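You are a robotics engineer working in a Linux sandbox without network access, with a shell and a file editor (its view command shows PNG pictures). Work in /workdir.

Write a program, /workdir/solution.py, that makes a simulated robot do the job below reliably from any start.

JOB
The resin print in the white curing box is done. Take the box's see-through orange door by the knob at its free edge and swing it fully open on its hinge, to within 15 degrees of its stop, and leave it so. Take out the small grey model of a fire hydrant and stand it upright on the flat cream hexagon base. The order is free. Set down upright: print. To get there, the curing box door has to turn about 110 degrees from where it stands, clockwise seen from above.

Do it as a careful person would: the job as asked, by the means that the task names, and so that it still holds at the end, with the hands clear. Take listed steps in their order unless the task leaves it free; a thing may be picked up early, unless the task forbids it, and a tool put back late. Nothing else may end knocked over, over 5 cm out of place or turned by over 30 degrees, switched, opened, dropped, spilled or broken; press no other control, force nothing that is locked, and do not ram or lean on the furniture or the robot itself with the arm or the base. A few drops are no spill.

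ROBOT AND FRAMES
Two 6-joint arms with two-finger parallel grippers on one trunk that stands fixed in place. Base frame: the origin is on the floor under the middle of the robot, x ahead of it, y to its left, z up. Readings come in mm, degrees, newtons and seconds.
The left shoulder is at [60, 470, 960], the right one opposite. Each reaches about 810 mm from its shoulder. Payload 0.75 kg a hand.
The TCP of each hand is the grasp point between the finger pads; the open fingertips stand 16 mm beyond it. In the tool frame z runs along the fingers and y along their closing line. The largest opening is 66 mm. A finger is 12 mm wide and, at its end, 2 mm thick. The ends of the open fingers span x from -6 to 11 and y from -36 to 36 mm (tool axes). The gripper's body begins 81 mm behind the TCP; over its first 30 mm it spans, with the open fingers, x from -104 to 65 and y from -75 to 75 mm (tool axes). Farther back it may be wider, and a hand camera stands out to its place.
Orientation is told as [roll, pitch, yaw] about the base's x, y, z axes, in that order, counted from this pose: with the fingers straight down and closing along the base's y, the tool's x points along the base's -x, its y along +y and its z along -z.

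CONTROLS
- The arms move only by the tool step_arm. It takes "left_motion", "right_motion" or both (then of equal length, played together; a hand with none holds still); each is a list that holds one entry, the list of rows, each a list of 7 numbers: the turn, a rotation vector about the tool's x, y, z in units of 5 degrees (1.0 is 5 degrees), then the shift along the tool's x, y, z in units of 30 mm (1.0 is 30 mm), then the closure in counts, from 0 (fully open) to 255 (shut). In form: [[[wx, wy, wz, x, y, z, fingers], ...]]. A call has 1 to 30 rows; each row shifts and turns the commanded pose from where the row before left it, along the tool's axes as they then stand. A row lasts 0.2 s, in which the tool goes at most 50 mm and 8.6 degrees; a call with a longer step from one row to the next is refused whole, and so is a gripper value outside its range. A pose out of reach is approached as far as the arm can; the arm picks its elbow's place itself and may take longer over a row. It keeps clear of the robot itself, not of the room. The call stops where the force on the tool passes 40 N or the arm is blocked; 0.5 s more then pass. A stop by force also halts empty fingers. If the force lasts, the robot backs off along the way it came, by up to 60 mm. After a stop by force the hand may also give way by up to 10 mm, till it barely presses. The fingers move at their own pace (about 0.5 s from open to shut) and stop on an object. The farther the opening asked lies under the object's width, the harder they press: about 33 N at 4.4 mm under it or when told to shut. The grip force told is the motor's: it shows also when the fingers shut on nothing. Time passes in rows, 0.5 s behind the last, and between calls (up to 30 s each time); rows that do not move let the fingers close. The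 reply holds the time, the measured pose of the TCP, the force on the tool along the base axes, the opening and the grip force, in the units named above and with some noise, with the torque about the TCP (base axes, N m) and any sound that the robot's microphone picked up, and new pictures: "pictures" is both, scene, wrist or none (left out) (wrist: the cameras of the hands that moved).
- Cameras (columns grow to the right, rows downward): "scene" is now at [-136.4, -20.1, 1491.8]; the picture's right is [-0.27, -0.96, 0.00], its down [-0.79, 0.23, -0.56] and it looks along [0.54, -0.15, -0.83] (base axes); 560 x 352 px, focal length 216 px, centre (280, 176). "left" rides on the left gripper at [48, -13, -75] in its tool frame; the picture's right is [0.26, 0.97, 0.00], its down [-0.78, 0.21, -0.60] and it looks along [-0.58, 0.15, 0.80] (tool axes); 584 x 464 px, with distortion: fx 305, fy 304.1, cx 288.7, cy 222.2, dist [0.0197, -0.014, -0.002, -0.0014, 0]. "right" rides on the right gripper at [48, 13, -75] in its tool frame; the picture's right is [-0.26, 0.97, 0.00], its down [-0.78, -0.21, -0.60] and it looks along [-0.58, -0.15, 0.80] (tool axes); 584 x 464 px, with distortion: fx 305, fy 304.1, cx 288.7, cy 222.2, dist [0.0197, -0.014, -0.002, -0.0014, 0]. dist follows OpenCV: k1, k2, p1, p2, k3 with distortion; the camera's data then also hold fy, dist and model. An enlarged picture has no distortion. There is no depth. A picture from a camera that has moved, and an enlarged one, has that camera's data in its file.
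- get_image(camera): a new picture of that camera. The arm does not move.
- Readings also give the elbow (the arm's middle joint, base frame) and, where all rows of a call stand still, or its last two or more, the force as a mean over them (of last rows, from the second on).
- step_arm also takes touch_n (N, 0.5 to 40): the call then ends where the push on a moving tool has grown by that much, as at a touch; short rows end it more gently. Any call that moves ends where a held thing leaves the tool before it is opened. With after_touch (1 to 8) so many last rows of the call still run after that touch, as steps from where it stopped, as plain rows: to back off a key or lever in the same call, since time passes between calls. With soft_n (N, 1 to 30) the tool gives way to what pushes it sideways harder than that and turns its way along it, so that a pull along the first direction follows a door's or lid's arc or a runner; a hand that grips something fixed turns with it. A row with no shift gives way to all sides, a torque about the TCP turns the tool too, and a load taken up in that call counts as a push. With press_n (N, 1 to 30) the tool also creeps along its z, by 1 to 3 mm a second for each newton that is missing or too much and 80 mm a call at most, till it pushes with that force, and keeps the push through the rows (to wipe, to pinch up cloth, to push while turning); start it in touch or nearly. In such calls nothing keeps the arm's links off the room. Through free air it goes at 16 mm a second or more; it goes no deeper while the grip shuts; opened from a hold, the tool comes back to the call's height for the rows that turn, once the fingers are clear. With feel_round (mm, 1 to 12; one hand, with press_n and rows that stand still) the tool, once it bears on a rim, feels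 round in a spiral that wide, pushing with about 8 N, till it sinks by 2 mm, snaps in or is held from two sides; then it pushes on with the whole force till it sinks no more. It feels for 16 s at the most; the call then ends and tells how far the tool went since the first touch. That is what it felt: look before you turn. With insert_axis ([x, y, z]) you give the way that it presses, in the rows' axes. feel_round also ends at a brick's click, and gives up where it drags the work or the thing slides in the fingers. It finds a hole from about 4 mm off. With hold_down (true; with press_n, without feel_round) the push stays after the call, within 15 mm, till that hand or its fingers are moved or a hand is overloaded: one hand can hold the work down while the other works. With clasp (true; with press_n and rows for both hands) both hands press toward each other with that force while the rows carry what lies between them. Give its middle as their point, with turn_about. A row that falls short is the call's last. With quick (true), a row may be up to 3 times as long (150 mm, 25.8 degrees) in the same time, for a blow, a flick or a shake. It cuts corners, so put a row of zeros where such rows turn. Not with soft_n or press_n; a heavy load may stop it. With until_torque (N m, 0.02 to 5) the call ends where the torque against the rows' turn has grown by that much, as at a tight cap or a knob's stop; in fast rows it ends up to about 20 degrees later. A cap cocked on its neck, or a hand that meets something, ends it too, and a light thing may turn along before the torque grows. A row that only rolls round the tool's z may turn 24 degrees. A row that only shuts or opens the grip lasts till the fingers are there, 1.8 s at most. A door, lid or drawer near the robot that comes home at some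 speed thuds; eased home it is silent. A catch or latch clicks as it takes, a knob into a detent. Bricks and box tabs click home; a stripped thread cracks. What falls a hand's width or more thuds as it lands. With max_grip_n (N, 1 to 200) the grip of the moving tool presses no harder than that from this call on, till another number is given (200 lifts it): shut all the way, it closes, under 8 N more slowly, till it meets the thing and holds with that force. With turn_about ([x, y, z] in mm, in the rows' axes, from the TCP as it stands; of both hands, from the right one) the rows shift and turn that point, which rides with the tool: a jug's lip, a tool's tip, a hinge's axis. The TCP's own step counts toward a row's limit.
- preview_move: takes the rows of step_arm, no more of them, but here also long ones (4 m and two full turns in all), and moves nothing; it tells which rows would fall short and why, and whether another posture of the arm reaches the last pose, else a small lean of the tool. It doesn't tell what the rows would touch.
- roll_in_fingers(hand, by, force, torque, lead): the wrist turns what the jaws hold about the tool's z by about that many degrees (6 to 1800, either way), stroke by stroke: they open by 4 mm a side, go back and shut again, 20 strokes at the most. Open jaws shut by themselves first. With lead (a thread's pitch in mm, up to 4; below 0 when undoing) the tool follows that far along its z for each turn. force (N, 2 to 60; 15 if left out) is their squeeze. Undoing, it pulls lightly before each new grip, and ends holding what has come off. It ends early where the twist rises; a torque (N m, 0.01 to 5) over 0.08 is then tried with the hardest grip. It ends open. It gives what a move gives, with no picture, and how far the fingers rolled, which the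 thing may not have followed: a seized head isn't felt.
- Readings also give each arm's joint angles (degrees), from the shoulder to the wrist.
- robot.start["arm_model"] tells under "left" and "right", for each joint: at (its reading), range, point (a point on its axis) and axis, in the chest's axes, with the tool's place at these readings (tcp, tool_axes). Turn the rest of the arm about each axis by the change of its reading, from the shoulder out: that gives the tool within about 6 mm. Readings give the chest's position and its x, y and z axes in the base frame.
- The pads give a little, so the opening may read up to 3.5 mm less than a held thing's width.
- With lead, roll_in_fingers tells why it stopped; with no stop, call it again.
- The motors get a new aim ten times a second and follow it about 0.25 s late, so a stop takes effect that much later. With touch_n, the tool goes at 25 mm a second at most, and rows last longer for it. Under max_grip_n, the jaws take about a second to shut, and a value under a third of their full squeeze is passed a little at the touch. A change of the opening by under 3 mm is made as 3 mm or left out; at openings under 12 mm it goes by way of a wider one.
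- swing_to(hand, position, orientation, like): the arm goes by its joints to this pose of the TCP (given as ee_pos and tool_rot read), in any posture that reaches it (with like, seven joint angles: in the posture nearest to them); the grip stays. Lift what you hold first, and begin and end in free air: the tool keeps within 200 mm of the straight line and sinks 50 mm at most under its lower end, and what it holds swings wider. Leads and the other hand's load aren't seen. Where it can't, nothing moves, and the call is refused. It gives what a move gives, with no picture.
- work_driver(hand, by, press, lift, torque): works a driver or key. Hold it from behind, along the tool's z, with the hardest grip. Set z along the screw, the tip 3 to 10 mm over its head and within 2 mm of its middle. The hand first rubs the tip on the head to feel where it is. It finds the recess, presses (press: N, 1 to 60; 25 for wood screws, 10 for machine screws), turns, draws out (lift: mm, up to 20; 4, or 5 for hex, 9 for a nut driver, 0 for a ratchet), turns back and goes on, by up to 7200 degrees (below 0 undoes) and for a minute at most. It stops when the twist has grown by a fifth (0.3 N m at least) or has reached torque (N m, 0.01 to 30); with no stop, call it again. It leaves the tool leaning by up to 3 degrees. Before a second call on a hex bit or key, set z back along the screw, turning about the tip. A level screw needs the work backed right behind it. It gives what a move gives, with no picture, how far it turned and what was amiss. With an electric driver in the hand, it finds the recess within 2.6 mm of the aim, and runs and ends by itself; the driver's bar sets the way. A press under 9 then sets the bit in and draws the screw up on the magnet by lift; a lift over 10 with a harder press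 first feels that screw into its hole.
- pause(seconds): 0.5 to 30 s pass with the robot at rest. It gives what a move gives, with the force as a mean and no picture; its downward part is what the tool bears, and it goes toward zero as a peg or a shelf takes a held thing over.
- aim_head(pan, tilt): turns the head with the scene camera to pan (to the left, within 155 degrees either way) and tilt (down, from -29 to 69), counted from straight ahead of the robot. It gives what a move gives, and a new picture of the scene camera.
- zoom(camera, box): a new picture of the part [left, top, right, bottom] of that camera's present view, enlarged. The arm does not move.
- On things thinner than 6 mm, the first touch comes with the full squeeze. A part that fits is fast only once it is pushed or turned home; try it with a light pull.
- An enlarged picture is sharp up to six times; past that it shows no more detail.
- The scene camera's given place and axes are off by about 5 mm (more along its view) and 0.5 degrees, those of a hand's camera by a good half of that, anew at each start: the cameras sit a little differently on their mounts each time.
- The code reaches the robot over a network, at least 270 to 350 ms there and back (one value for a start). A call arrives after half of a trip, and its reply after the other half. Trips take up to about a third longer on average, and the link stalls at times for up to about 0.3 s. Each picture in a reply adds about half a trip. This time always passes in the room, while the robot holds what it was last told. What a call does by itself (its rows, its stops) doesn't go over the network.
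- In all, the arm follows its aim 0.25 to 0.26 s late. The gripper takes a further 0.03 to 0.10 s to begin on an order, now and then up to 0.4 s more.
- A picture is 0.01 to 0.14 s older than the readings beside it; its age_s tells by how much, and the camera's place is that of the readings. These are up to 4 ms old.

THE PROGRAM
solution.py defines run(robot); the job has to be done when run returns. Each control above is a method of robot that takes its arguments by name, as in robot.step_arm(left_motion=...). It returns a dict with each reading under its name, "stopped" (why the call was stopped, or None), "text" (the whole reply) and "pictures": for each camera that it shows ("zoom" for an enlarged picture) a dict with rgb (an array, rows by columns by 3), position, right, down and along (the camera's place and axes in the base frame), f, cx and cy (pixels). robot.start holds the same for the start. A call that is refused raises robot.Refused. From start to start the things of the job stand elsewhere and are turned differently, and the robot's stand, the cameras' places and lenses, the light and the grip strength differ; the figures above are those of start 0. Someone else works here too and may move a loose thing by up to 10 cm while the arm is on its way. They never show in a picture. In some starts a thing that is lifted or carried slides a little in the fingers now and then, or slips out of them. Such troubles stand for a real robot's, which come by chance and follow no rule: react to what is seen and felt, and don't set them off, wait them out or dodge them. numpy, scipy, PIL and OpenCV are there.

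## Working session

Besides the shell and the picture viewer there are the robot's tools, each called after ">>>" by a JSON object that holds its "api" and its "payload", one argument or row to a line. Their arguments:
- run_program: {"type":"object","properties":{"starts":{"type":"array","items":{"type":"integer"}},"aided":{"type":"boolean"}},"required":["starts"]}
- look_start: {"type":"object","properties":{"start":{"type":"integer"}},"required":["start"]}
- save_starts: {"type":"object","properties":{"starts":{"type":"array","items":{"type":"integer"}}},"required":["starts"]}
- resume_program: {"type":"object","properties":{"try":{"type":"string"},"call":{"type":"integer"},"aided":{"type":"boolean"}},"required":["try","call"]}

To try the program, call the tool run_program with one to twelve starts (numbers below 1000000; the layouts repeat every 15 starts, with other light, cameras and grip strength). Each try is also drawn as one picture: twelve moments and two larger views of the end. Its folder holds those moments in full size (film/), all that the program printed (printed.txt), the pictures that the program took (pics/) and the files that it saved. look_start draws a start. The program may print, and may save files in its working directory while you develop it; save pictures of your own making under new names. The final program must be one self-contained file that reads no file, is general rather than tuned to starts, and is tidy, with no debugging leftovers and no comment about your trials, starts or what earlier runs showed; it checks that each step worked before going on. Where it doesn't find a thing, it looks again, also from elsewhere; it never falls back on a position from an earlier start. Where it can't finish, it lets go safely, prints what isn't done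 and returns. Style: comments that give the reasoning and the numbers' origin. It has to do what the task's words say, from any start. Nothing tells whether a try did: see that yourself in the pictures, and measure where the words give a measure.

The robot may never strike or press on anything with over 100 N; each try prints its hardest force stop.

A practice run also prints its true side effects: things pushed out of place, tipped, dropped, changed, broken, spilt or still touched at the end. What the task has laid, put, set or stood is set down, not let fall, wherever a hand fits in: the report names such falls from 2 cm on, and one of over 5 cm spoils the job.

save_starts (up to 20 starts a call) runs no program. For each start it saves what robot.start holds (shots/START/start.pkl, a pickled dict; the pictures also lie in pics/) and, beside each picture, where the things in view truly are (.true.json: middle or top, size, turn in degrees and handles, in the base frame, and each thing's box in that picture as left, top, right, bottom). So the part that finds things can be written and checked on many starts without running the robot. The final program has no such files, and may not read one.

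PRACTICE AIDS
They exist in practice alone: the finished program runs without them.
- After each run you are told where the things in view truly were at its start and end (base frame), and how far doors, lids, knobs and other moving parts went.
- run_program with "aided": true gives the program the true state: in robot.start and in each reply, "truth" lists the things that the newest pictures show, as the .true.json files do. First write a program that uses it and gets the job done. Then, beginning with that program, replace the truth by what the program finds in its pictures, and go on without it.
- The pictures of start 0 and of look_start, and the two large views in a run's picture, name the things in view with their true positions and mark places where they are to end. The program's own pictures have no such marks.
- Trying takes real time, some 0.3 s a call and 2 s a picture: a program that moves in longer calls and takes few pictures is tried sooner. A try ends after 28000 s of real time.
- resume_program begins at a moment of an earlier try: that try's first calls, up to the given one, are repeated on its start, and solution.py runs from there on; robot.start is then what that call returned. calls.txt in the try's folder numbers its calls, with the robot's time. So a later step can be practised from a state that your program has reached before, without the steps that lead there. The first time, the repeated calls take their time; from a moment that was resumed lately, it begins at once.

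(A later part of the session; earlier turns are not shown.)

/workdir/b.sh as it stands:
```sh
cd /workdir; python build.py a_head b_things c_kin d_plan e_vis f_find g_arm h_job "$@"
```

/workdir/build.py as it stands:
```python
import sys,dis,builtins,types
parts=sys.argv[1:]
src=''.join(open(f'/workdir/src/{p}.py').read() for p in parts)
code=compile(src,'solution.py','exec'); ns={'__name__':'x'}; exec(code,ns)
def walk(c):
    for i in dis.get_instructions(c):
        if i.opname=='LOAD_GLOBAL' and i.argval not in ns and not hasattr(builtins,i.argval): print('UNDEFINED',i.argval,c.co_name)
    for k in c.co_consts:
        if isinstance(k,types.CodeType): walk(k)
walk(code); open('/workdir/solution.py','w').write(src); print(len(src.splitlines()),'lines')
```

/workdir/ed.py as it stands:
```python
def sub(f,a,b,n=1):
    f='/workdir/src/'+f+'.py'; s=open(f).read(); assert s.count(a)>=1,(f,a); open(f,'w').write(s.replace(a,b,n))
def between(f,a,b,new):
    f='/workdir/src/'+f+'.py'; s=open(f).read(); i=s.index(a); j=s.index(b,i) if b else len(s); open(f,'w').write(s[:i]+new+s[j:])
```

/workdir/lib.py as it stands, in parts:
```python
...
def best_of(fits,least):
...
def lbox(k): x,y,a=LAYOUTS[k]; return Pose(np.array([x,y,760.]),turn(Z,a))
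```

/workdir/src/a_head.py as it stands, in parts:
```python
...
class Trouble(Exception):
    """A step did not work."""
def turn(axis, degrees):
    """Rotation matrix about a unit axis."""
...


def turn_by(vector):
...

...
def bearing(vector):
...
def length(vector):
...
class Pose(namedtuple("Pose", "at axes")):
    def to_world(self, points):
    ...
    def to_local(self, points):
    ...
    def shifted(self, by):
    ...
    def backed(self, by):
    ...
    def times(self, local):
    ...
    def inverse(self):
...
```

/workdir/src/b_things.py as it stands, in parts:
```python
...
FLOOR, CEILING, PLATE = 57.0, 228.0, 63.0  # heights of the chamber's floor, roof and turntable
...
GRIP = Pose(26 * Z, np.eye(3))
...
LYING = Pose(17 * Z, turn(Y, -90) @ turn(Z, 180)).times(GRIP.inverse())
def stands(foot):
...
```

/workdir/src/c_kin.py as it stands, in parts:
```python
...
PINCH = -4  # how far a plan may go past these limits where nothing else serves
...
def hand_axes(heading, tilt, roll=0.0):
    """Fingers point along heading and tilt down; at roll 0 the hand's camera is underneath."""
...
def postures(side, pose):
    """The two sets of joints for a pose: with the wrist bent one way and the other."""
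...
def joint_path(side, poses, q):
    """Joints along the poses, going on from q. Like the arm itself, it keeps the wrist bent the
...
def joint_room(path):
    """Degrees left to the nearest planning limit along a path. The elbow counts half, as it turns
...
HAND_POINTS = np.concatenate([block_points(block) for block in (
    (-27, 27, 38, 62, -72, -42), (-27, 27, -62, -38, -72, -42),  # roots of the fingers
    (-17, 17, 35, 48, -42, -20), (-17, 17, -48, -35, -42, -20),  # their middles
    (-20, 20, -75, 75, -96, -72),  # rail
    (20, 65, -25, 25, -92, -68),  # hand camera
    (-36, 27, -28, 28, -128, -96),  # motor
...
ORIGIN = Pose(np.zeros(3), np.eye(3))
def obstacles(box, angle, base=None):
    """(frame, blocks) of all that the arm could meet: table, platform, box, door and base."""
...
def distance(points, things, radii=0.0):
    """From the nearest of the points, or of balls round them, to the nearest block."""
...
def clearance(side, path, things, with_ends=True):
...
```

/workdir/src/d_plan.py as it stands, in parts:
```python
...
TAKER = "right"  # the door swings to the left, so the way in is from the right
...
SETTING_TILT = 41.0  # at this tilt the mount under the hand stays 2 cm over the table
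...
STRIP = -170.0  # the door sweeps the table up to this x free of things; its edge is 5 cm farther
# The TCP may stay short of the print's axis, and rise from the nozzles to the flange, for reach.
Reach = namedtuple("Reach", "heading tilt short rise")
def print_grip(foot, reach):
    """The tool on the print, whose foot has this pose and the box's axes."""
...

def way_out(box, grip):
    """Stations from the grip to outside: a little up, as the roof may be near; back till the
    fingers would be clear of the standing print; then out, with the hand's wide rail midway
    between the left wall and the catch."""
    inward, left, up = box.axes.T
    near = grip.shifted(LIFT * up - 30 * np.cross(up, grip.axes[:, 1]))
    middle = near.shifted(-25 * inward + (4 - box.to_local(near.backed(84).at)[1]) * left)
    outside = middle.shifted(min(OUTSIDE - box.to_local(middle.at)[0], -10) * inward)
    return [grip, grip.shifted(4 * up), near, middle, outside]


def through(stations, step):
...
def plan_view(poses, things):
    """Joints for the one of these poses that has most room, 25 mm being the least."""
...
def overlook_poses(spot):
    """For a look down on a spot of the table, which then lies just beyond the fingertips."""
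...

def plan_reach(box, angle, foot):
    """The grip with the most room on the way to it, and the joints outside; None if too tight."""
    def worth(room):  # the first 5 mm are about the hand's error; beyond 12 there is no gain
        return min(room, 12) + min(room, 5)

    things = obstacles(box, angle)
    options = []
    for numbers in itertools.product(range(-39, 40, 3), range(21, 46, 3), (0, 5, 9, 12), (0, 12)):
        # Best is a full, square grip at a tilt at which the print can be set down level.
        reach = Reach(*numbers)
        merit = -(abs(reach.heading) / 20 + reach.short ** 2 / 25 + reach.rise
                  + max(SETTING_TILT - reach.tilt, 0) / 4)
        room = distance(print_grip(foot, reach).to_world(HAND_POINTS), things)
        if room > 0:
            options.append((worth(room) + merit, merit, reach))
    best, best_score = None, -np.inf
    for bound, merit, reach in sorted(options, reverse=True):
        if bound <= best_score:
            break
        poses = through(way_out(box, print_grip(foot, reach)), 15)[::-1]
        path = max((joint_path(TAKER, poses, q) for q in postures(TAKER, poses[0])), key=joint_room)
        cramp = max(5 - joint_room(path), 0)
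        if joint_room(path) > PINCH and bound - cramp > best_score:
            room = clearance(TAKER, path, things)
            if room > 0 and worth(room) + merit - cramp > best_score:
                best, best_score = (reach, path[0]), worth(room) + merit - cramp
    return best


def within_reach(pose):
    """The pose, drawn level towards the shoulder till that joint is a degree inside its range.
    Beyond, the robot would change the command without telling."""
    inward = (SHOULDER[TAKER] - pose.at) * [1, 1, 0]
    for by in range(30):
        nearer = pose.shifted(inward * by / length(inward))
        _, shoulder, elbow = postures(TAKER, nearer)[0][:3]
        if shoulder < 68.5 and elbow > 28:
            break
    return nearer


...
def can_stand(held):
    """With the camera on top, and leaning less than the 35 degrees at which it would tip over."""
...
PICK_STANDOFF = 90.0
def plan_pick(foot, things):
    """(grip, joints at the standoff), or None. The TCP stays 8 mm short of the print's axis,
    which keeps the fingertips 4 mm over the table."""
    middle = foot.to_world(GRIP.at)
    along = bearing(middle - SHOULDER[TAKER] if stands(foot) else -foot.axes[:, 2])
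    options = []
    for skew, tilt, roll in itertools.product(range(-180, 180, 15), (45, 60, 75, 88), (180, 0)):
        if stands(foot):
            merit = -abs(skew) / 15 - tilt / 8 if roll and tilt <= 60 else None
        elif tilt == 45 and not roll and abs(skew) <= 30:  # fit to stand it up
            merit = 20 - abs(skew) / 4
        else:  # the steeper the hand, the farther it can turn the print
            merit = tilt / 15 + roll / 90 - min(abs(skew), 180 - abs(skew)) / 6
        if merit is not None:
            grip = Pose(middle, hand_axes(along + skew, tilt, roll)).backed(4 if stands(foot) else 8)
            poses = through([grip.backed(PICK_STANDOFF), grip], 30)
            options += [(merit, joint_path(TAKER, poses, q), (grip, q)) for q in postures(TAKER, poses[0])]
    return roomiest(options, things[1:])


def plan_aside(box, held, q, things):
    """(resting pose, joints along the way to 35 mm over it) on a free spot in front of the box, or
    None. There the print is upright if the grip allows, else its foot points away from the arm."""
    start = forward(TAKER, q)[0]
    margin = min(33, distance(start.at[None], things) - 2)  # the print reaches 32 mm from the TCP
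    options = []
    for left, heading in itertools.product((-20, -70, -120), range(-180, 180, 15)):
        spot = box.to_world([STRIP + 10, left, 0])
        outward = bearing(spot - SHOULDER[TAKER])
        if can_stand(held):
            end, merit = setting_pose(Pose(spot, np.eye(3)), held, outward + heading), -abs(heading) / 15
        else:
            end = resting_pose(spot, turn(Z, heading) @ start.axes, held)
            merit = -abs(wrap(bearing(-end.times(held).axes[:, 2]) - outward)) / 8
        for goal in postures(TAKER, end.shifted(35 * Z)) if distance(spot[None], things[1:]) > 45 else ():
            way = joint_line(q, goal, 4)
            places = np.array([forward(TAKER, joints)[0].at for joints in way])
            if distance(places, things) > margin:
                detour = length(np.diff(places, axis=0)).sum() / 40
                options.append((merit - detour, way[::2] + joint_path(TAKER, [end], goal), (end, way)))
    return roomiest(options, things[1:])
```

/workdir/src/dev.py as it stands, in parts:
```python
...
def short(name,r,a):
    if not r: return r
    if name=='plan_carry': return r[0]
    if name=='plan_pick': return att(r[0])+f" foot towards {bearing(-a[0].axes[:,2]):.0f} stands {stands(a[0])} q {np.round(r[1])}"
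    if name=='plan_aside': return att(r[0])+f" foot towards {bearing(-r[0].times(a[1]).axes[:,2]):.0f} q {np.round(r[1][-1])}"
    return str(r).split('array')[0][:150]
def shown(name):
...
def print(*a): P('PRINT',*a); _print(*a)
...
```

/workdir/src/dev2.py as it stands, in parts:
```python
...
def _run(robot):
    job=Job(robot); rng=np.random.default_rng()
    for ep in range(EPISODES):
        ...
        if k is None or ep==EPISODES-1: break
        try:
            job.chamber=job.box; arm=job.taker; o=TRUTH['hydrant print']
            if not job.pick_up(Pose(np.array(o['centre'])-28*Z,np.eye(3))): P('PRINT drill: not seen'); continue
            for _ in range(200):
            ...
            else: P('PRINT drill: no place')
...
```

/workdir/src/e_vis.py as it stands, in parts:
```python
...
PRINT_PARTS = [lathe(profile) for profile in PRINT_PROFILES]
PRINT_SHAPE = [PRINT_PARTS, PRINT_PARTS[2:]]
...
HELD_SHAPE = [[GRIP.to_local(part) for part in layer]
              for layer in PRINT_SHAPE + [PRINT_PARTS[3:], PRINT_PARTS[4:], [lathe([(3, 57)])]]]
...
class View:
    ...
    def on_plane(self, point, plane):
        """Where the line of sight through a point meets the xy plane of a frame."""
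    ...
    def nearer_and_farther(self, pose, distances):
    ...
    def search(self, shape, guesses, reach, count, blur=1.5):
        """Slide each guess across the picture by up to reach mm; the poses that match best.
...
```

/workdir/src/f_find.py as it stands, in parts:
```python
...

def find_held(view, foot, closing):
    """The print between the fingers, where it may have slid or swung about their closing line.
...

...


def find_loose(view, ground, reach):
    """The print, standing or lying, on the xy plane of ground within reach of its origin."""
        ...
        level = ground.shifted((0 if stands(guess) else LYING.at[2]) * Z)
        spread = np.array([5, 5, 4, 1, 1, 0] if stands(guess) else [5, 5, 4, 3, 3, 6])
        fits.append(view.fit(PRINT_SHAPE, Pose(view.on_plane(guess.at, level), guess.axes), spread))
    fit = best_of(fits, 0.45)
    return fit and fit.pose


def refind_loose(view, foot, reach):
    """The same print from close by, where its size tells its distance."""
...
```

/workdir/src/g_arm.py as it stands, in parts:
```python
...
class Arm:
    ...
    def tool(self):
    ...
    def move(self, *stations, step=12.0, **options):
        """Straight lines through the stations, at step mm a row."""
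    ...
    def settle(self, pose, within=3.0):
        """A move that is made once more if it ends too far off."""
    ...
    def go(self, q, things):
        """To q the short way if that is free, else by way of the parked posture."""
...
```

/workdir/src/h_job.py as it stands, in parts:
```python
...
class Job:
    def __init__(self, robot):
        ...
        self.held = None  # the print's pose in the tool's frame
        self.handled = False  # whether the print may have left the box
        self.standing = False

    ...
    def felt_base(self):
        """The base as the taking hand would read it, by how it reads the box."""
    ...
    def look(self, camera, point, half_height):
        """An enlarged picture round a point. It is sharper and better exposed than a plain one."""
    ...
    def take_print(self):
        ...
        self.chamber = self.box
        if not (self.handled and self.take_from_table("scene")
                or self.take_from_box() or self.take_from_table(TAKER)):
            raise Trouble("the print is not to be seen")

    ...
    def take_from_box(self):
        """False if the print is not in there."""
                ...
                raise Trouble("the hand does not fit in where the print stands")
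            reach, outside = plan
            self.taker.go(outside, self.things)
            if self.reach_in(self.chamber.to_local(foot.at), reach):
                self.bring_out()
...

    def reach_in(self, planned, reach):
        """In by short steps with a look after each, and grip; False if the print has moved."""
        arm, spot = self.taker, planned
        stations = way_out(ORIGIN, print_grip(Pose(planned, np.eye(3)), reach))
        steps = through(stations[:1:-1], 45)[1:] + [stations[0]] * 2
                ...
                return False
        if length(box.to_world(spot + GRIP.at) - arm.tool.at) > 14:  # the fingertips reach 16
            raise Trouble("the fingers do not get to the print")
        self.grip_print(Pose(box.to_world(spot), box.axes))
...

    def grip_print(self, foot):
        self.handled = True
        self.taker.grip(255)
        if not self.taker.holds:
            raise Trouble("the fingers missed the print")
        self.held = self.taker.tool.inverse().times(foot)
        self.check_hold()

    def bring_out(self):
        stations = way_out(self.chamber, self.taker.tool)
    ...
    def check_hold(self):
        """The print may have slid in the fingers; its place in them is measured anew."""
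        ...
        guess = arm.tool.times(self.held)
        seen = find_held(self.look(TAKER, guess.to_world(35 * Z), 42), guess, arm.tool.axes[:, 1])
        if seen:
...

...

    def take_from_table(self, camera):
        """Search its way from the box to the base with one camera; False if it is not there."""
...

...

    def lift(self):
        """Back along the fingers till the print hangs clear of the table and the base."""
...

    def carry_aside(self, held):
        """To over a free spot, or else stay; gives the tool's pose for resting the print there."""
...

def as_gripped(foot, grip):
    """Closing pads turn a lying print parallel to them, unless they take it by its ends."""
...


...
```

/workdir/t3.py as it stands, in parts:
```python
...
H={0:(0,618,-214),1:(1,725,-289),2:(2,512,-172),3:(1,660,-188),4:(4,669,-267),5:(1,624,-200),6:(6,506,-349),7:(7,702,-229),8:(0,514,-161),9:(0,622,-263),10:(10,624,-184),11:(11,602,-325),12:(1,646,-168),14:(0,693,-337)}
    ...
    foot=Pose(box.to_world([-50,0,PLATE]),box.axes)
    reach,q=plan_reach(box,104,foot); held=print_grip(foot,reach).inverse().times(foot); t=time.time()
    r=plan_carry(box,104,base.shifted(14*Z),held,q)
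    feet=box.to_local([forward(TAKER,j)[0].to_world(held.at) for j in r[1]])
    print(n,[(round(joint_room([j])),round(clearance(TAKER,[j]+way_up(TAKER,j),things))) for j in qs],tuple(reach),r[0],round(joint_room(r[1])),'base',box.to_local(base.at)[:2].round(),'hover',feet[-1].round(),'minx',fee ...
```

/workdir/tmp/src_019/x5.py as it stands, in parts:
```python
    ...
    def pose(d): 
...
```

```bash
cd /workdir && python - <<'E'
from ed import *
between('d_plan','# The TCP may stay short','def way_out','''# Where room is scarce, the TCP may stay short of the print's axis, keep towards the middle of the
# box, and rise from the nozzles to the flange: (short, aside, rise).
CONCESSIONS = ((0, 0, 0), (5, 0, 0), (9, 0, 0), (5, 6, 0), (9, 6, 0), (12, 0, 0), (12, 6, 0),
               (9, 0, 12), (12, 6, 12))


''')
between('d_plan','def plan_reach','def within_reach','''def plan_reach(box, angle, foot):
    """(the tool's pose in the print's frame, the joints outside) for the grip with the most room on
    the way to it; None if all are too tight."""
    def worth(room):  # the first 5 mm are about the hand's error; beyond 12 there is no gain
        return min(room, 12) + min(room, 5)

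    things = obstacles(box, angle)
    to_middle = -np.sign(box.to_local(foot.at)[1]) * Y
    options = []
    for heading, tilt, (short, aside, rise) in itertools.product(
            range(-39, 40, 3), range(21, 46, 3), CONCESSIONS):
        # Best is a full, square grip at a tilt at which the print can be set down level.
        grip = GRIP.times(Pose(aside * to_middle + rise * Z, hand_axes(heading, tilt, 180))).backed(short)
        merit = -(abs(heading) / 20 + max(SETTING_TILT - tilt, 0) / 4 + short ** 2 / 25 + aside / 2 + rise)
        room = distance(foot.times(grip).to_world(HAND_POINTS), things)
        if room > 0:
            options.append((worth(room) + merit, merit, grip))
    best, best_score = None, -np.inf
    for bound, merit, grip in sorted(options, key=lambda option: -option[0]):
        if bound <= best_score:
            break
        poses = through(way_out(box, foot.times(grip)), 15)[::-1]
        path = max((joint_path(TAKER, poses, q) for q in postures(TAKER, poses[0])), key=joint_room)
        cramp = max(5 - joint_room(path), 0)
        if joint_room(path) > PINCH and bound - cramp > best_score:
            room = clearance(TAKER, path, things)
            if room > 0 and worth(room) + merit - cramp > best_score:
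                best, best_score = (grip, path[0]), worth(room) + merit - cramp
    return best


''')
sub('d_plan','box.to_world([STRIP + 10, left, 0])','box.to_world([STRIP + 15, left, 0])')
sub('d_plan','''merit = 20 - abs(skew) / 4''','''merit = 20 - abs(skew) / 3''')
sub('f_find','''        spread = np.array([5, 5, 4, 1, 1, 0] if stands(guess) else [5, 5, 4, 3, 3, 6])
        fits.append(view.fit(PRINT_SHAPE, Pose(view.on_plane(guess.at, level), guess.axes), spread))
''','''        spread = np.array([5, 5, 8, 2, 2, 0] if stands(guess) else [5, 5, 8, 3, 3, 6])
        fits.append(view.fit(PRINT_SHAPE, Pose(view.on_plane(guess.at, level), guess.axes), spread,
                             (10, 8, 6, 4, 3, 2, 2)))
''')
between('f_find','def find_held','def find_loose','''def find_held(view, foot, tool):
    """The print between the fingers, where it may have slid, swung about their closing line or
    been pushed askew. A fit away from the guess has to be clearly better than one at it."""
    def fit(pose):
        return view.fit(HELD_SHAPE, pose, np.full(6, 2.0), (12, 8, 6, 4, 3, 2, 2))

    guess, closing, others = foot.times(GRIP), tool.axes[:, 1], []
    turns = ([angle * closing for angle in range(-32, 33, 8)]
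             + [angle * np.cross(closing, foot.axes[:, 2]) for angle in (-20, -10, 10, 20)])
    same = fit(guess)
    for vector in turns if same.quality < 0.62 else ():
        poses = [Pose(guess.at, turn_by(vector) @ guess.axes)]
        for reach, distances in ((16, (-4, 0, 4, 8, 12)), (3, (-2, 0, 2))):  # anew, for parallax
            poses = poses and view.search(HELD_SHAPE, view.nearer_and_farther(poses[0], distances), reach, 1, 2.5)
        others += map(fit, poses)
    best = best_of(others, max(same.quality + 0.08, 0.5)) or best_of([same], 0.35)
    return best and best.pose.times(GRIP.inverse())


''')
sub('h_job','''        self.handled = False  # whether the print may have left the box
''','')
sub('h_job','''        if not (self.handled and self.take_from_table("scene")
                or self.take_from_box() or self.take_from_table(TAKER)):
''','''        if not (self.take_from_box() or self.take_from_table()):
''')
sub('h_job','''            reach, outside = plan''','''            grip, outside = plan''')
sub('h_job','self.chamber.to_local(foot.at), reach)','self.chamber.to_local(foot.at), grip)')
sub('h_job','def reach_in(self, planned, reach):','def reach_in(self, planned, grip):')
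sub('h_job','way_out(ORIGIN, print_grip(Pose(planned, np.eye(3)), reach))','way_out(ORIGIN, grip.shifted(planned))')
sub('h_job','''        if length(box.to_world(spot + GRIP.at) - arm.tool.at) > 14:  # the fingertips reach 16
''','''        if length((box.to_local(arm.tool.at) - spot)[:2]) > 14:  # the fingertips reach 16 to 19
''')
sub('h_job','''        self.handled = True
''','')
sub('h_job','''        self.held = self.taker.tool.inverse().times(foot)
        self.check_hold()
''','''        held = self.taker.tool.inverse().times(foot)
        self.held = held.shifted(-held.to_world(GRIP.at)[1] * Y)  # the pads have centred it
        self.check_hold()
''')
sub('h_job','guess, arm.tool.axes[:, 1])','guess, arm.tool)')
between('h_job','    def take_from_table','    def lift(self)','''    def take_from_table(self):
        """Search its way from the box to the base; False if it is not there."""
        for spot in np.linspace(self.chamber.to_world([STRIP + 15, 10, 0]), self.felt_base.at, 3):
            self.taker.go(plan_view(overlook_poses(spot), self.things), self.things)
            foot = find_loose(self.look(TAKER, spot, 130), Pose(spot, self.chamber.axes), 140)
            foot = foot and refind_loose(self.look(TAKER, foot.to_world(GRIP.at), 55), foot, 20)
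            if foot and self.pick_up(foot):
                return True
        return False

    def pick_up(self, foot):
        """Down to it with a look before each step, grip and lift; False if it has moved."""
        arm = self.taker
        # The base is low and light: it is kept clear of only where there is a choice.
        plan = plan_pick(foot, self.things) or plan_pick(foot, self.things[:-1])
        if plan is None:
            raise Trouble("the hand does not fit in where the print has come to rest")
        grip, standoff = plan
        planned = foot.to_world(GRIP.at)
        arm.go(standoff, self.things)
        for back, reach in ((50, 25), (20, 12), (0, 10), (0, 10)):
            seen = refind_loose(self.look(TAKER, foot.to_world(GRIP.at), 45 + reach), foot, reach)
            if seen is None and back > 0:
                arm.move(grip.backed(PICK_STANDOFF))
                return False
            foot = seen or foot
            arm.settle(within_reach(grip.shifted(foot.to_world(GRIP.at) - planned).backed(back)))
        self.grip_print(foot)
        self.lift()
        if can_stand(self.held) and not stands(foot):
            self.carry_aside(self.held)
        self.check_hold()
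        return True

''')
between('h_job','def as_gripped','def run','')
sub('dev',"    return str(r).split('array')[0][:150]","    if name=='plan_reach': return att(r[0])+f' q {np.round(r[1])}'\n    return str(r).split('array')[0][:150]")
E
cat > t2.py <<'E'
from lib import *
def att(p): z=p.axes[:,2]; return f"{p.at-GRIP.at} head {bearing(z):.0f} tilt {-np.degrees(np.arcsin(z[2])):.0f}"
for k in map(int,sys.argv[1].split(',')):
    box=lbox(k); print('layout',k)
    for p in [(-50,0),(-15,48),(5,37),(18,18),(20,0),(18,-18),(5,-37),(-15,-48)]:
        t=time.time(); foot=Pose(box.to_world([*p,PLATE]),box.axes); r=plan_reach(box,104,foot)
        if r:
            path=joint_path('right',through(way_out(box,foot.times(r[0])),15)[::-1],r[1])
            print('  ',p,att(r[0]),np.round(path[-1][1:]).astype(int),'jr',round(joint_room(path)),'cl',round(clearance('right',path,obstacles(box,104)),1),round(time.time()-t,1))
        else: print('  ',p,None,round(time.time()-t,1))
E
sed -i 's/held=print_grip(foot,reach).inverse().times(foot)/held=reach.inverse()/; s/tuple(reach),//' t3.py; sh b.sh dev dev2; python t2.py 2,7,11
```

```text
1506 lines
layout 2
   (-50, 0) [-3.7  0.   3.3] head 0 tilt 42 [ 55  55 -51  53 -97] jr 8 cl 13.9 1.4
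   (-15, 48) [-3.3 -2.4  2.9] head 36 tilt 36 [  54   59  -39   17 -135] jr 8 cl 5.8 2.2
   (5, 37) [-3.7 -1.6  2.9] head 24 tilt 36 [  58   50  -48   29 -119] jr 6 cl 7.0 2.6
   (18, 18) [-4.  -0.6  2.9] head 9 tilt 36 [  64   39  -51   45 -110] jr 0 cl 6.8 3.7
   (20, 0) [-7.8  0.4  4.5] head -3 tilt 30 [ 68  35 -62  55 -96] jr -4 cl 9.0 3.8
   (18, -18) [-3.9  0.2  3.1] head -3 tilt 39 [  64   37  -50   55 -105] jr 0 cl 0.9 2.9
   (5, -37) [-9.4  8.5 19.1] head -15 tilt 36 [ 67  31 -54  69 -96] jr -4 cl 3.1 2.4
   (-15, -48) None 2.2
layout 7
   (-50, 0) [-6.3 -0.7  6.4] head 6 tilt 45 [ 54  53  15  29 160] jr 5 cl 11.5 1.6
   (-15, 48) [-7.8 -9.   3.2] head 21 tilt 21 [62 53 93 25 76] jr 2 cl 5.7 3.1
   (5, 37) [-7.7 -8.1  4.1] head 15 tilt 27 [ 66  40  56  21 117] jr -2 cl 4.9 2.6
   (18, 18) [-8.2 -0.9  3.7] head 6 tilt 24 [ 68  38  45  11 132] jr -4 cl 6.3 2.4
   (20, 0) [-10.8  -4.3   4.9] head -9 tilt 24 [  68   38  -45   11 -132] jr -4 cl 3.4 2.9
   (18, -18) [-10.8   7.7   4.9] head -9 tilt 24 [  67   40  -46   11 -131] jr -3 cl 7.2 2.8
   (5, -37) [-7.5  8.9  4.1] head -21 tilt 27 [  68   37  -55   24 -117] jr -4 cl 3.8 2.6
   (-15, -48) [-3.8  8.2  2.5] head -30 tilt 30 [  67   36  -56   34 -112] jr -3 cl 4.6 2.2
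layout 11
   (-50, 0) [-3.7  0.   3.3] head 0 tilt 42 [  52   60  -52   46 -100] jr 11 cl 13.9 1.7
   (-15, 48) [-3.5 -8.   2.9] head 30 tilt 36 [  54   60  -40   17 -134] jr 8 cl 7.3 2.6
   (5, 37) [0. 0. 0.] head 24 tilt 36 [  59   50  -40   24 -131] jr 5 cl 5.4 3.2
   (18, 18) [-4.  -0.6  2.9] head 9 tilt 36 [  63   42  -49   39 -115] jr 1 cl 5.9 4.3
   (20, 0) [-4.2  0.2  2.7] head -3 tilt 33 [  67   35  -57   50 -103] jr -3 cl 8.7 3.6
   (18, -18) [-3.9  0.2  3.1] head -3 tilt 39 [  63   40  -49   49 -109] jr 1 cl 0.5 3.2
   (5, -37) [-9.9  9.2  6. ] head -18 tilt 30 [ 67  35 -63  64 -90] jr -3 cl 0.7 2.3
   (-15, -48) [-3.5  7.6  3.1] head -24 tilt 39 [ 67  31 -52  71 -95] jr -3 cl 0.1 2.3
```

```bash
cd /workdir && cat > t12.py <<'E'
from lib import *
from t3 import H
# coverage of plan_pick for lying prints: D direct, r relay, - none
for n in map(int,sys.argv[1].split(',')):
    k,x,y=H[n]; box=lbox(k); base=Pose(np.array([x,y,760.]),np.eye(3)); things=obstacles(box,104,base); b=box.to_local(base.at); print('start',n,b.round())
    for p in [(-122,-20),(-135,-20),(-135,60),(-170,60),(-170,-20),(-135,-100),(-190,-100),(-150,-200),(b[0],b[1]),(b[0]+50,b[1]-50)]:
        s=''
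        for yaw in [None]+list(range(0,360,30)):
            z=14 if length(np.subtract(p,b[:2]))<36 else 0
            foot=Pose(box.to_world([*p,z]),box.axes@turn(Z,yaw or 0)); foot=foot if yaw is None else foot.times(LYING)
            if distance(foot.to_world(np.concatenate(PRINT_PARTS))+[0,0,2],things[1:])<=0: s+=' '; continue
            r=plan_pick(foot,things) or plan_pick(foot,things[:-1])
            s+='-' if r is None else 'D' if can_stand(r[0].inverse().times(foot)) else 'r'
        print('  ',np.round(p),s[0],s[1:])
E
timeout 550 python t12.py 0,7,11,14
```

```text
start 0 [-134. -238.    0.]
   [-122  -20] -    rr   rr  
   [-135  -20] D DDDrrrrrrrDD
   [-135   60] D DDDDrrrrrrrD
   [-170   60] D DDDDrrrrrrrr
   [-170  -20] D DDDDrrrrrrDD
   [-135 -100] D DDDDrrrrrrDD
   [-190 -100] D DDDDrrrrrDDD
   [-150 -200]               
   [-134. -238.] D DDDrrrrrrDDD
   [ -84. -288.] D DDrrrrrrrDDD
start 7 [-135. -258.    0.]
   [-122  -20] -    rr   rr  
   [-135  -20] D DDDrrrrrrrDD
   [-135   60] D DDDDrrrrrrrD
   [-170   60] D DDDDrrrrrrrr
   [-170  -20] D DDDDrrrrrrDD
   [-135 -100] D DDDrrrrrrrDD
   [-190 -100] D DDDDrrrrrDDD
   [-150 -200] D Dr   rrr   D
   [-135. -258.] D DDrrrrrrrDDD
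   [ -85. -308.] - ------------
start 11 [ -18. -275.    0.]
   [-122  -20] D    rr   rr  
   [-135  -20] D DDDrrrrrrrDD
   [-135   60] D DDDDrrrrrrrD
   [-170   60] D DDDDrrrrrrrr
   [-170  -20] D DDDDrrrrrrDD
   [-135 -100] D DDDDrrrrrrDD
   [-190 -100] D DDDDDrrrrDDD
   [-150 -200] D DDDDDDrrrDDD
   [ -18. -275.] D DDDDrrrrrrDD
   [  32. -325.] D DrDDrrrrrDDD
start 14 [-168. -378.    0.]
   [-122  -20] -    rr   rr  
   [-135  -20] D DDDrrrrrrrDD
   [-135   60] D DDDDrrrrrrrD
   [-170   60] D DDDDrrrrrrrr
   [-170  -20] D DDDDrrrrrrDD
   [-135 -100] D DDDDrrrrrrDD
   [-190 -100] D DDDDrrrrrDDD
   [-150 -200] D DDDrrrrrrDDD
   [-168. -378.] D DDrrrrrrDDDD
   [-118. -428.] D DrrrrrrrrrDD
```

```bash
cd /workdir && python - <<'E'
from ed import *
sub('d_plan','itertools.product(range(-180, 180, 15), (45, 60, 75, 88), (180, 0)):','itertools.product(range(-180, 180, 5 if stands(foot) else 10), (45, 60, 75, 88), (180, 0)):')
sub('d_plan','.backed(4 if stands(foot) else 8)','.backed(8)')
sub('dev2',"job.chamber=job.box; arm","arm")
E
sh b.sh dev dev2; timeout 500 python t12.py 0 | head -4
```

```text
1506 lines
start 0 [-134. -238.    0.]
   [-122  -20] D    rr   rr  
   [-135  -20] D DDDrrrrrrrDD
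   [-135   60] D DDDDrrrrrrrD
```

>>> {"api": "run_program", "payload": {
  "starts": [1,11,7],
  "aided": true
}}

```text
start 1: the program ran to its end; ended at 251 s after 119 calls; force stops 9, the hardest at 40 N; side effects: cure box is still touched; picture: runs/021_start1/film.png
truly, at the start (base frame, mm): curing box door middle [509.0, -63.0, 906.0], turned to 0.0 degrees (shut 0.0, open 110.0); bare hexagon base middle [725.0, -289.0, 767.0], turned -119.0 degrees; curing box middle [580.0, 14.0, 877.0], turned 45.0 degrees
truly, at the end (base frame, mm): curing box door middle [340.0, -22.0, 906.0], turned to 106.8 degrees (shut 0.0, open 110.0); hydrant print middle [543.0, -108.0, 788.0], turned -115.0 degrees; bare hexagon base middle [725.0, -289.0, 767.0], turned -119.0 degrees; start key middle [547.0, -81.0, 793.0], slid to -0.0 (shut 0.0, open 2.0); curing plate middle [573.0, 33.0, 821.0], turned to -4.5 degrees (shut 0.0, open 360.0); curing box middle [573.0, 33.0, 877.0], turned 46.0 degrees; unpainted plaque middle [838.0, -110.0, 762.0], turned -39.0 degrees
truly, parts that move: curing box door turns from 0 (shut) to 110 (open) degrees: 0 at the start, 0 to 110 on the way, 106.8 at the end; start key slides from 0 (shut) to 2 (open) mm: -0 at the start, -0 to -0 on the way, -0 at the end; shaker switch turns from -9 (shut) to 9 (open) degrees: -9 at the start, -9 to -9 on the way, -9 at the end; shaker cup slides from 0 (shut) to 4 (open) mm: -0 at the start, -0 to -0 on the way, -0 at the end; turntable switch turns from -9 (shut) to 9 (open) degrees: -9 at the start, -9 to -9 on the way, -9 at the end; curing plate turns from 0 (shut) to 360 (open) degrees: 0 at the start, -4.9 to 0.2 on the way, -4.5 at the end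; turntable platter turns from 0 (shut) to 360 (open) degrees: -0 at the start, -0 to -0 on the way, -0 at the end
episode 0 1
episode 1 None

start 11: the program ran to its end; ended at 789 s after 304 calls; force stops 0; side effects: fresh hydrant tipped; fresh hydrant on the floor; fresh hydrant was dropped, not set down; picture: runs/021_start11/film.png
truly, at the start (base frame, mm): curing box door middle [515.0, -54.0, 906.0], turned to 0.0 degrees (shut 0.0, open 110.0); bare hexagon base middle [602.0, -325.0, 767.0], turned -162.0 degrees; start key middle [520.0, -110.0, 793.0], slid to -0.0 (shut 0.0, open 2.0); curing box middle [620.0, -50.0, 877.0], turned 0.0 degrees; rough round base middle [710.0, -245.0, 764.0], turned 0.0 degrees
truly, at the end (base frame, mm): curing box door middle [417.0, 78.0, 906.0], turned to 103.7 degrees (shut 0.0, open 110.0); bare hexagon base middle [602.0, -325.0, 767.0], turned -162.0 degrees; rough round base middle [710.0, -245.0, 764.0], turned 0.0 degrees; unpainted plaque middle [715.0, -320.0, 762.0], turned -84.0 degrees; curing box middle [619.0, -49.0, 877.0], turned -1.0 degrees; curing plate middle [619.0, -49.0, 821.0], turned to 1.9 degrees (shut 0.0, open 360.0); shaker cup middle [780.0, -435.0, 841.0], slid to -0.0 (shut 0.0, open 4.0); paint shaker middle [780.0, -435.0, 795.0], turned 0.0 degrees; bell print middle [785.0, -165.0, 782.0], turned 20.0 degrees; mixing cup middle [785.0, -545.0, 785.0], turned 150.0 degrees; mixing cup middle [772.0, -615.0, 785.0], turned 150.0 degrees
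truly, parts that move: curing box door turns from 0 (shut) to 110 (open) degrees: 0 at the start, 0 to 103.7 on the way, 103.7 at the end; start key slides from 0 (shut) to 2 (open) mm: -0 at the start, -0 to -0 on the way, -0 at the end; shaker switch turns from -9 (shut) to 9 (open) degrees: -9 at the start, -9 to -9 on the way, -9 at the end; shaker cup slides from 0 (shut) to 4 (open) mm: -0 at the start, -0 to -0 on the way, -0 at the end; turntable switch turns from -9 (shut) to 9 (open) degrees: -9 at the start, -9 to -9 on the way, -9 at the end; curing plate turns from 0 (shut) to 360 (open) degrees: 0.4 at the start, 0.4 to 2.3 on the way, 1.9 at the end
episode 0 1
episode 1 None

start 7: the program ran to its end; ended at 2576 s after 999 calls; force stops 0; side effects: fresh hydrant tipped; fresh hydrant on the floor; fresh hydrant was dropped, not set down; picture: runs/021_start7/film.png
truly, at the start (base frame, mm): curing box door middle [544.0, -27.0, 906.0], turned to 0.0 degrees (shut 0.0, open 110.0); bare hexagon base middle [702.0, -229.0, 767.0], turned -72.0 degrees; curing box middle [615.0, 49.0, 877.0], turned 45.0 degrees; start key middle [587.0, -64.0, 793.0], slid to -0.0 (shut 0.0, open 2.0)
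truly, at the end (base frame, mm): curing box door middle [381.0, -3.0, 906.0], turned to 106.4 degrees (shut 0.0, open 110.0); hydrant print middle [559.0, -612.0, 18.0], turned 148.0 degrees; bare hexagon base middle [703.0, -229.0, 767.0], turned -72.0 degrees; curing box middle [615.0, 49.0, 877.0], turned 45.0 degrees; curing plate middle [615.0, 49.0, 821.0], turned to 1.3 degrees (shut 0.0, open 360.0); rough round base middle [817.0, -25.0, 764.0], turned 45.0 degrees; unpainted plaque middle [873.0, -74.0, 762.0], turned -39.0 degrees; bell print middle [813.0, 85.0, 782.0], turned 65.0 degrees; shaker cup middle [1001.0, -110.0, 841.0], slid to -0.0 (shut 0.0, open 4.0); pot lid middle [1009.0, -226.0, 791.0], turned -45.0 degrees; paint shaker middle [1001.0, -110.0, 795.0], turned 45.0 degrees
truly, parts that move: curing box door turns from 0 (shut) to 110 (open) degrees: 0 at the start, 0 to 106.4 on the way, 106.4 at the end; start key slides from 0 (shut) to 2 (open) mm: -0 at the start, -0 to -0 on the way, -0 at the end; shaker switch turns from -9 (shut) to 9 (open) degrees: -9 at the start, -9 to -9 on the way, -9 at the end; shaker cup slides from 0 (shut) to 4 (open) mm: -0 at the start, -0 to -0 on the way, -0 at the end; turntable switch turns from -9 (shut) to 9 (open) degrees: -9 at the start, -9 to -9 on the way, -9 at the end; curing plate turns from 0 (shut) to 360 (open) degrees: 0 at the start, 0 to 1.3 on the way, 1.3 at the end
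episode 0 1
episode 1 7
episode 2 5
The print is not where it stood; backing out to look again.
episode 3 None
```

```bash
cd /workdir; awk '/EPISODE 0/{f=1} f' runs/021_start1/dev.txt | cut -c1-175 | sed -n '1,50p'
```

```text
PRINT EPISODE 0 rounds 1 time 171
plan_pick [ 718.4 -286.5  805.7] head 5 tilt 45 camtop True foot towards -180 stands True q [  20.   37.   85.  -35.   18. -136.] 0.2
  r #86 t=198.5 [ 653.8 -292.6  869.8] err [-1.2  0.   0.5] [ 0.7 -0.1 -0.3] F [-10  -4   5] q [  20   36   85  -35   17 -135] op 65.6
[29] refind_loose [0.73, 0.73, 0.72] [ 722.7 -289.9  773.8] moved [-1.3 -3.9 -0.2] [4.1 0.5 1.2] centre [ 723.  -291.9  801.7] axis [ 1.  -7.2 99.7]
  r #88 t=201.6 [ 681.9 -295.4  840.9] err [-0.2  0.3  0.2] [-0.1 -0.   0.1] F [-19  -7   4] q [  18   44   77  -32   17 -140] op 65.6
[30] refind_loose [0.69, 0.68, 0.68] [ 723.2 -291.4  774.7] moved [ 0.5 -1.4  1. ] [ 0.  -0.3  2.6] centre [ 723.4 -293.4  802.7] axis [ 0.8 -7.2 99.7]
  r #90 t=204.3 [ 703.6 -294.7  820.4] err [-0.1  0.4 -0.1] [-0.2  0.1  0.1] F [-21  -7   5] q [  18   50   70  -29   19 -144] op 65.6
[31] refind_loose [0.71, 0.7, 0.7] [ 724.2 -291.6  775. ] moved [ 1.1 -0.2  0.2] [ 0.1 -0.5 -1.5] centre [ 724.2 -293.6  802.9] axis [-0.3 -7.4 99.7]
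  r #92 t=206.9 [ 718.8 -293.1  806.7] err [0.3 0.9 0.1] [-0.2  0.1  0.1] F [-23  -8   4] q [  18   54   64  -26   20 -147] op 65.6
[32] refind_loose [0.82, 0.81, 0.81] [ 723.8 -292.1  775.5] moved [-0.5 -0.5  0.5] [-0.1  0.1  3.4] centre [ 723.9 -294.1  803.4] axis [ 0.4 -7.2 99.7]
  r #94 t=209.3 [ 718.5 -294.2  808.6] err [0.3 0.3 1.6] [ 0.1 -0.2  0.2] F [25 10 -9] q [  17   54   64  -26   19 -147] op 65.6
[33] find_held [0.73] [ 723.8 -292.8  776.1] moved [ 0.  -0.7  0.6] [0.  0.1 0. ]
[34] find_held [0.72] [ 723.8 -292.9  776.3] moved [-0.  -0.1  0.2] [ 0. -0. -0.]
PRINT drill: no place
   TRUE hydrant prin [667.0, -154.0, 898.0] [ -56.6 -181.   138. ] tilt 83 yaw -50.0
   TRUE curing box [576.0, 35.0, 886.0] [  0.   0. 126.] tilt 5 yaw 49.0
   TRUE hydrant prin [526.0, -131.0, 826.0] [-158.1  -71.2   66. ] tilt 68 yaw -72.0
   TRUE curing box [581.0, 36.0, 877.0] [  0.   0. 117.] tilt 0 yaw 47.0
  r #99 t=225.0 [ 515.8 -141.1  826.9] err [-0.5  0.5  4.2] [ 0.3 -0.3  0.5] F [17 18 -9] q [  49   48   70  133  -64 -156] op 31.6
PRINT drill: drop, roll 99
   TRUE hydrant prin [543.0, -108.0, 788.0] [-131.2  -70.4   28. ] tilt 0 yaw -115.0
  r #101 t=228.6 [ 483.8 -125.1  862.7] err [-2.6 -1.1 -1.9] [-0.5  0.4 -0.3] F [ 0 -1 -9] q [  53   44   71  135  -70 -156] op 65.6
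   TRUE curing box [579.0, 36.0, 880.0] [  0.   0. 120.] tilt 1 yaw 47.0
   STOPPED step_arm stopped in row 5 (right hand): the force on the tool passed its limit at 40 N (the readings are from after the stop); the commanded pose is now the measure
  r #102 t=230.6 [ 486.4 -121.   870.2] err [ 133.1  482.6 -270.7] [-12.7  26.1  54. ] F [ 2  2 -2] q [  53   44   69  136  -71 -159] op 65.6
PRINT Trouble the right arm stopped in row 5 (right hand): the force on the tool passed its limit at 40 N (the readings are from after the stop); the commanded pose is now the
   STOPPED step_arm stopped in row 6 (right hand): the force on the tool passed its limit at 40 N (the readings are from after the stop); the commanded pose is now the measure
  r #104 t=233.3 [ 485.2 -121.4  870.4] err [ 132.7  480.  -267.9] [-12.4  24.9  52.9] F [-1  0 -1] q [  53   44   69  136  -71 -161] op 65.6
PRINT Trouble the right arm stopped in row 6 (right hand): the force on the tool passed its limit at 40 N (the readings are from after the stop); the commanded pose is now the
   STOPPED step_arm stopped in row 6 (right hand): the force on the tool passed its limit at 40 N (the readings are from after the stop); the commanded pose is now the measure
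  r #106 t=235.9 [ 484.8 -121.7  870.6] err [ 133.8  479.  -266.1] [-12.1  24.4  52.8] F [ 0 -1 -1] q [  53   44   69  137  -72 -162] op 65.6
PRINT Trouble the right arm stopped in row 6 (right hand): the force on the tool passed its limit at 40 N (the readings are from after the stop); the commanded pose is now the
   STOPPED step_arm stopped in row 6 (right hand): the force on the tool passed its limit at 40 N (the readings are from after the stop); the commanded pose is now the measure
  r #108 t=238.3 [ 484.  -122.9  869.7] err [ 134.   477.1 -265.9] [-12.   24.1  52.3] F [-5 -6 -2] q [  53   44   69  137  -72 -163] op 65.6
PRINT Trouble the right arm stopped in row 6 (right hand): the force on the tool passed its limit at 40 N (the readings are from after the stop); the commanded pose is now the
   TRUE curing box [575.0, 34.0, 878.0] [  0.   0. 118.] tilt 0 yaw 46.0
   STOPPED step_arm stopped in row 5 (right hand): the force on the tool passed its limit at 40 N (the readings are from after the stop); the commanded pose is now the measure
  r #110 t=240.7 [ 483.1 -123.5  868.6] err [ 134.3  476.2 -266.1] [-11.8  24.1  52.5] F [-5 -5 -3] q [  53   44   69  137  -72 -164] op 65.6
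PRINT Trouble the right arm stopped in row 5 (right hand): the force on the tool passed its limit at 40 N (the readings are from after the stop); the commanded pose is now the
   STOPPED step_arm stopped in row 5 (right hand): the force on the tool passed its limit at 40 N (the readings are from after the stop); the commanded pose is now the measure
  r #112 t=243.1 [ 482.5 -124.   867.6] err [ 133.9  474.9 -266.1] [-11.8  24.1  52.5] F [-6 -6 -1] q [  53   44   69  138  -72 -165] op 65.6
PRINT Trouble the right arm stopped in row 5 (right hand): the force on the tool passed its limit at 40 N (the readings are from after the stop); the commanded pose is now the
   STOPPED step_arm stopped in row 5 (right hand): the force on the tool passed its limit at 40 N (the readings are from after the stop); the commanded pose is now the measure
  r #114 t=245.5 [ 482.9 -123.8  867.4] err [ 134.4  474.3 -265.5] [-11.7  23.4  52.1] F [-4 -4 -1] q [  53   44   69  138  -72 -165] op 65.6
PRINT Trouble the right arm stopped in row 5 (right hand): the force on the tool passed its limit at 40 N (the readings are from after the stop); the commanded pose is now the
   TRUE curing box [574.0, 34.0, 878.0] [  0.   0. 118.] tilt 1 yaw 46.0
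   STOPPED step_arm stopped in row 6 (right hand): the force on the tool passed its limit at 40 N (the readings are from after the stop); the commanded pose is now the measure
  r #116 t=248.0 [ 483.4 -122.7  870.1] err [ 134.3  475.4 -263.1] [-11.9  24.5  53.2] F [ 1  1 -1] q [  53   44   68  138  -72 -167] op 65.6
PRINT Trouble the right arm stopped in row 6 (right hand): the force on the tool passed its limit at 40 N (the readings are from after the stop); the commanded pose is now the
   TRUE curing box [574.0, 34.0, 878.0] [  0.   0. 118.] tilt 0 yaw 46.0
```

```bash
cd /workdir && awk '/EPISODE 0/{f=1} f' runs/021_start11/dev.txt | grep -vE "^  r|refind_box|find_door|find_chamber|find_print|find_base" | cut -c1-165 | head -40
```

```text
PRINT EPISODE 0 rounds 1 time 165
plan_pick [ 596.3 -323.   805.7] head 0 tilt 45 camtop True foot towards -180 stands True q [ 24.  19. 117. -84.  17. -79.] 0.1
[29] refind_loose [0.8, 0.8, 0.8] [ 596.  -321.9  770.8] moved [-6.   1.1 -3.2] [ 2.2  0.7 -1.4] centre [ 596.4 -323.   798.8] axis [ 1.1 -3.9 99.9]
[30] refind_loose [0.74, 0.72, 0.71] [ 595.5 -323.1  771. ] moved [-0.6 -1.1  0.2] [-0.  -0.3  3.5] centre [ 595.7 -324.1  799. ] axis [ 0.8 -3.8 99.9]
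[31] refind_loose [0.71, 0.71, 0.71] [ 595.6 -323.3  770.8] moved [ 0.1 -0.2 -0.2] [ 0.1 -0.2  1.8] centre [ 595.7 -324.4  798.8] axis [ 0.5 -4.  99.9]
[32] refind_loose [0.8, 0.8, 0.79] [ 595.4 -323.8  771.1] moved [-0.1 -0.5  0.3] [-0.  -0.1  2.1] centre [ 595.6 -324.9  799.1] axis [ 0.4 -3.9 99.9]
   TRUE hydrant prin [602.0, -331.0, 803.0] [ -12.1 -282.3   43. ] tilt 0 yaw -9.0
[33] find_held [0.79, 0.6, 0.55] [ 595.8 -331.4  771.8] moved [ 0.3 -7.7  0.7] [ 0.3 -0.2  0.2]
   TRUE hydrant prin [603.0, -331.0, 803.0] [ -11.1 -282.2   43. ] tilt 1 yaw -9.0
[34] find_held [0.78] [ 596.  -331.2  771.6] moved [ 0.2  0.1 -0.2] [ 0.1 -0.   0.8]
PRINT drill: no place
   TRUE hydrant prin [553.0, -381.0, 794.0] [ -60.2 -333.1   34. ] tilt 36 yaw -100.0
   TRUE hydrant prin [475.0, -312.0, 780.0] [-139.4 -265.5   20. ] tilt 83 yaw 89.0
   TRUE hydrant prin [470.0, -226.0, 824.0] [-145.9 -179.6   64. ] tilt 45 yaw 74.0
PRINT drill: drop, roll 0
   TRUE hydrant prin [372.0, -200.0, 725.0] [-244.3 -155.3  -35. ] tilt 95 yaw 175.0
   TRUE hydrant prin [-565.0, -418.0, 18.0] [-1177.4  -389.6  -742. ] tilt 95 yaw -30.0
   TEXT heard: thud, thud
   TRUE hydrant prin [-559.0, -421.0, 18.0] [-1171.3  -392.5  -742. ] tilt 95 yaw -30.0
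[42] find_loose [0.49, 0.47, 0.44] [385.5 -11.7 786.6] moved [-69.1  16.2  26.9] [ 1.7 82.4  3.2] centre [413.3 -12.6 789.7] axis [99.3 -3.  11.1]
[43] refind_loose [0.33, 0.3, 0.28] None
[44] find_loose [0.34, 0.34, 0.33] None
[45] find_loose [0.44, 0.42, 0.41] None
PRINT Trouble the print is not to be seen
[54] find_loose [0.51, 0.5, 0.47] [599.3 125.5 780.9] moved [144.9 154.   21.7] [ 113.    28.  -113.9] centre [573.6 114.3 780.4] axis [-91.6 -40.1  -1.7]
[55] refind_loose [0.43, 0.41, 0.4] [626.  135.4 755.5] moved [ 26.8   9.9 -25.3] [-3.4  2.5 -2.6] centre [599.9 125.3 756.8] axis [-93.2 -35.9   4.5]
plan_pick None 0.2
plan_pick None 0.2
PRINT Trouble the hand does not fit in where the print has come to rest
[64] find_loose [0.49, 0.45, 0.45] [589.6 109.2 783. ] moved [135.2 137.5  23.5] [ 100.7   41.6 -104.3] centre [568.3  91.  783.1] axis [-75.9 -65.1   0.5]
[65] refind_loose [0.4, 0.39, 0.38] None
[66] find_loose [0.34, 0.3, 0.28] None
[67] find_loose [0.46, 0.41, 0.41] [ 651.7 -355.3  768.2] moved [ 54.8 -38.1  14. ] [-67.9  69.9  71.5] centre [ 652.7 -327.4  768.1] axis [ 3.5 99.9 -0.4]
[68] refind_loose [0.3, 0.3, 0.25] None
PRINT Trouble the print is not to be seen
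[77] find_loose [0.47, 0.47, 0.46] [418.9  70.9 775.6] moved [-35.7  99.   15.9] [-88.4  52.4  91. ] centre [406.5  96.  775.8] axis [-44.4  89.6   0.7]
[78] refind_loose [0.32, 0.3, 0.3] None
[79] find_loose [0.36, 0.32, 0.29] None
[80] find_loose [0.43, 0.43, 0.42] None
PRINT Trouble the print is not to be seen
```

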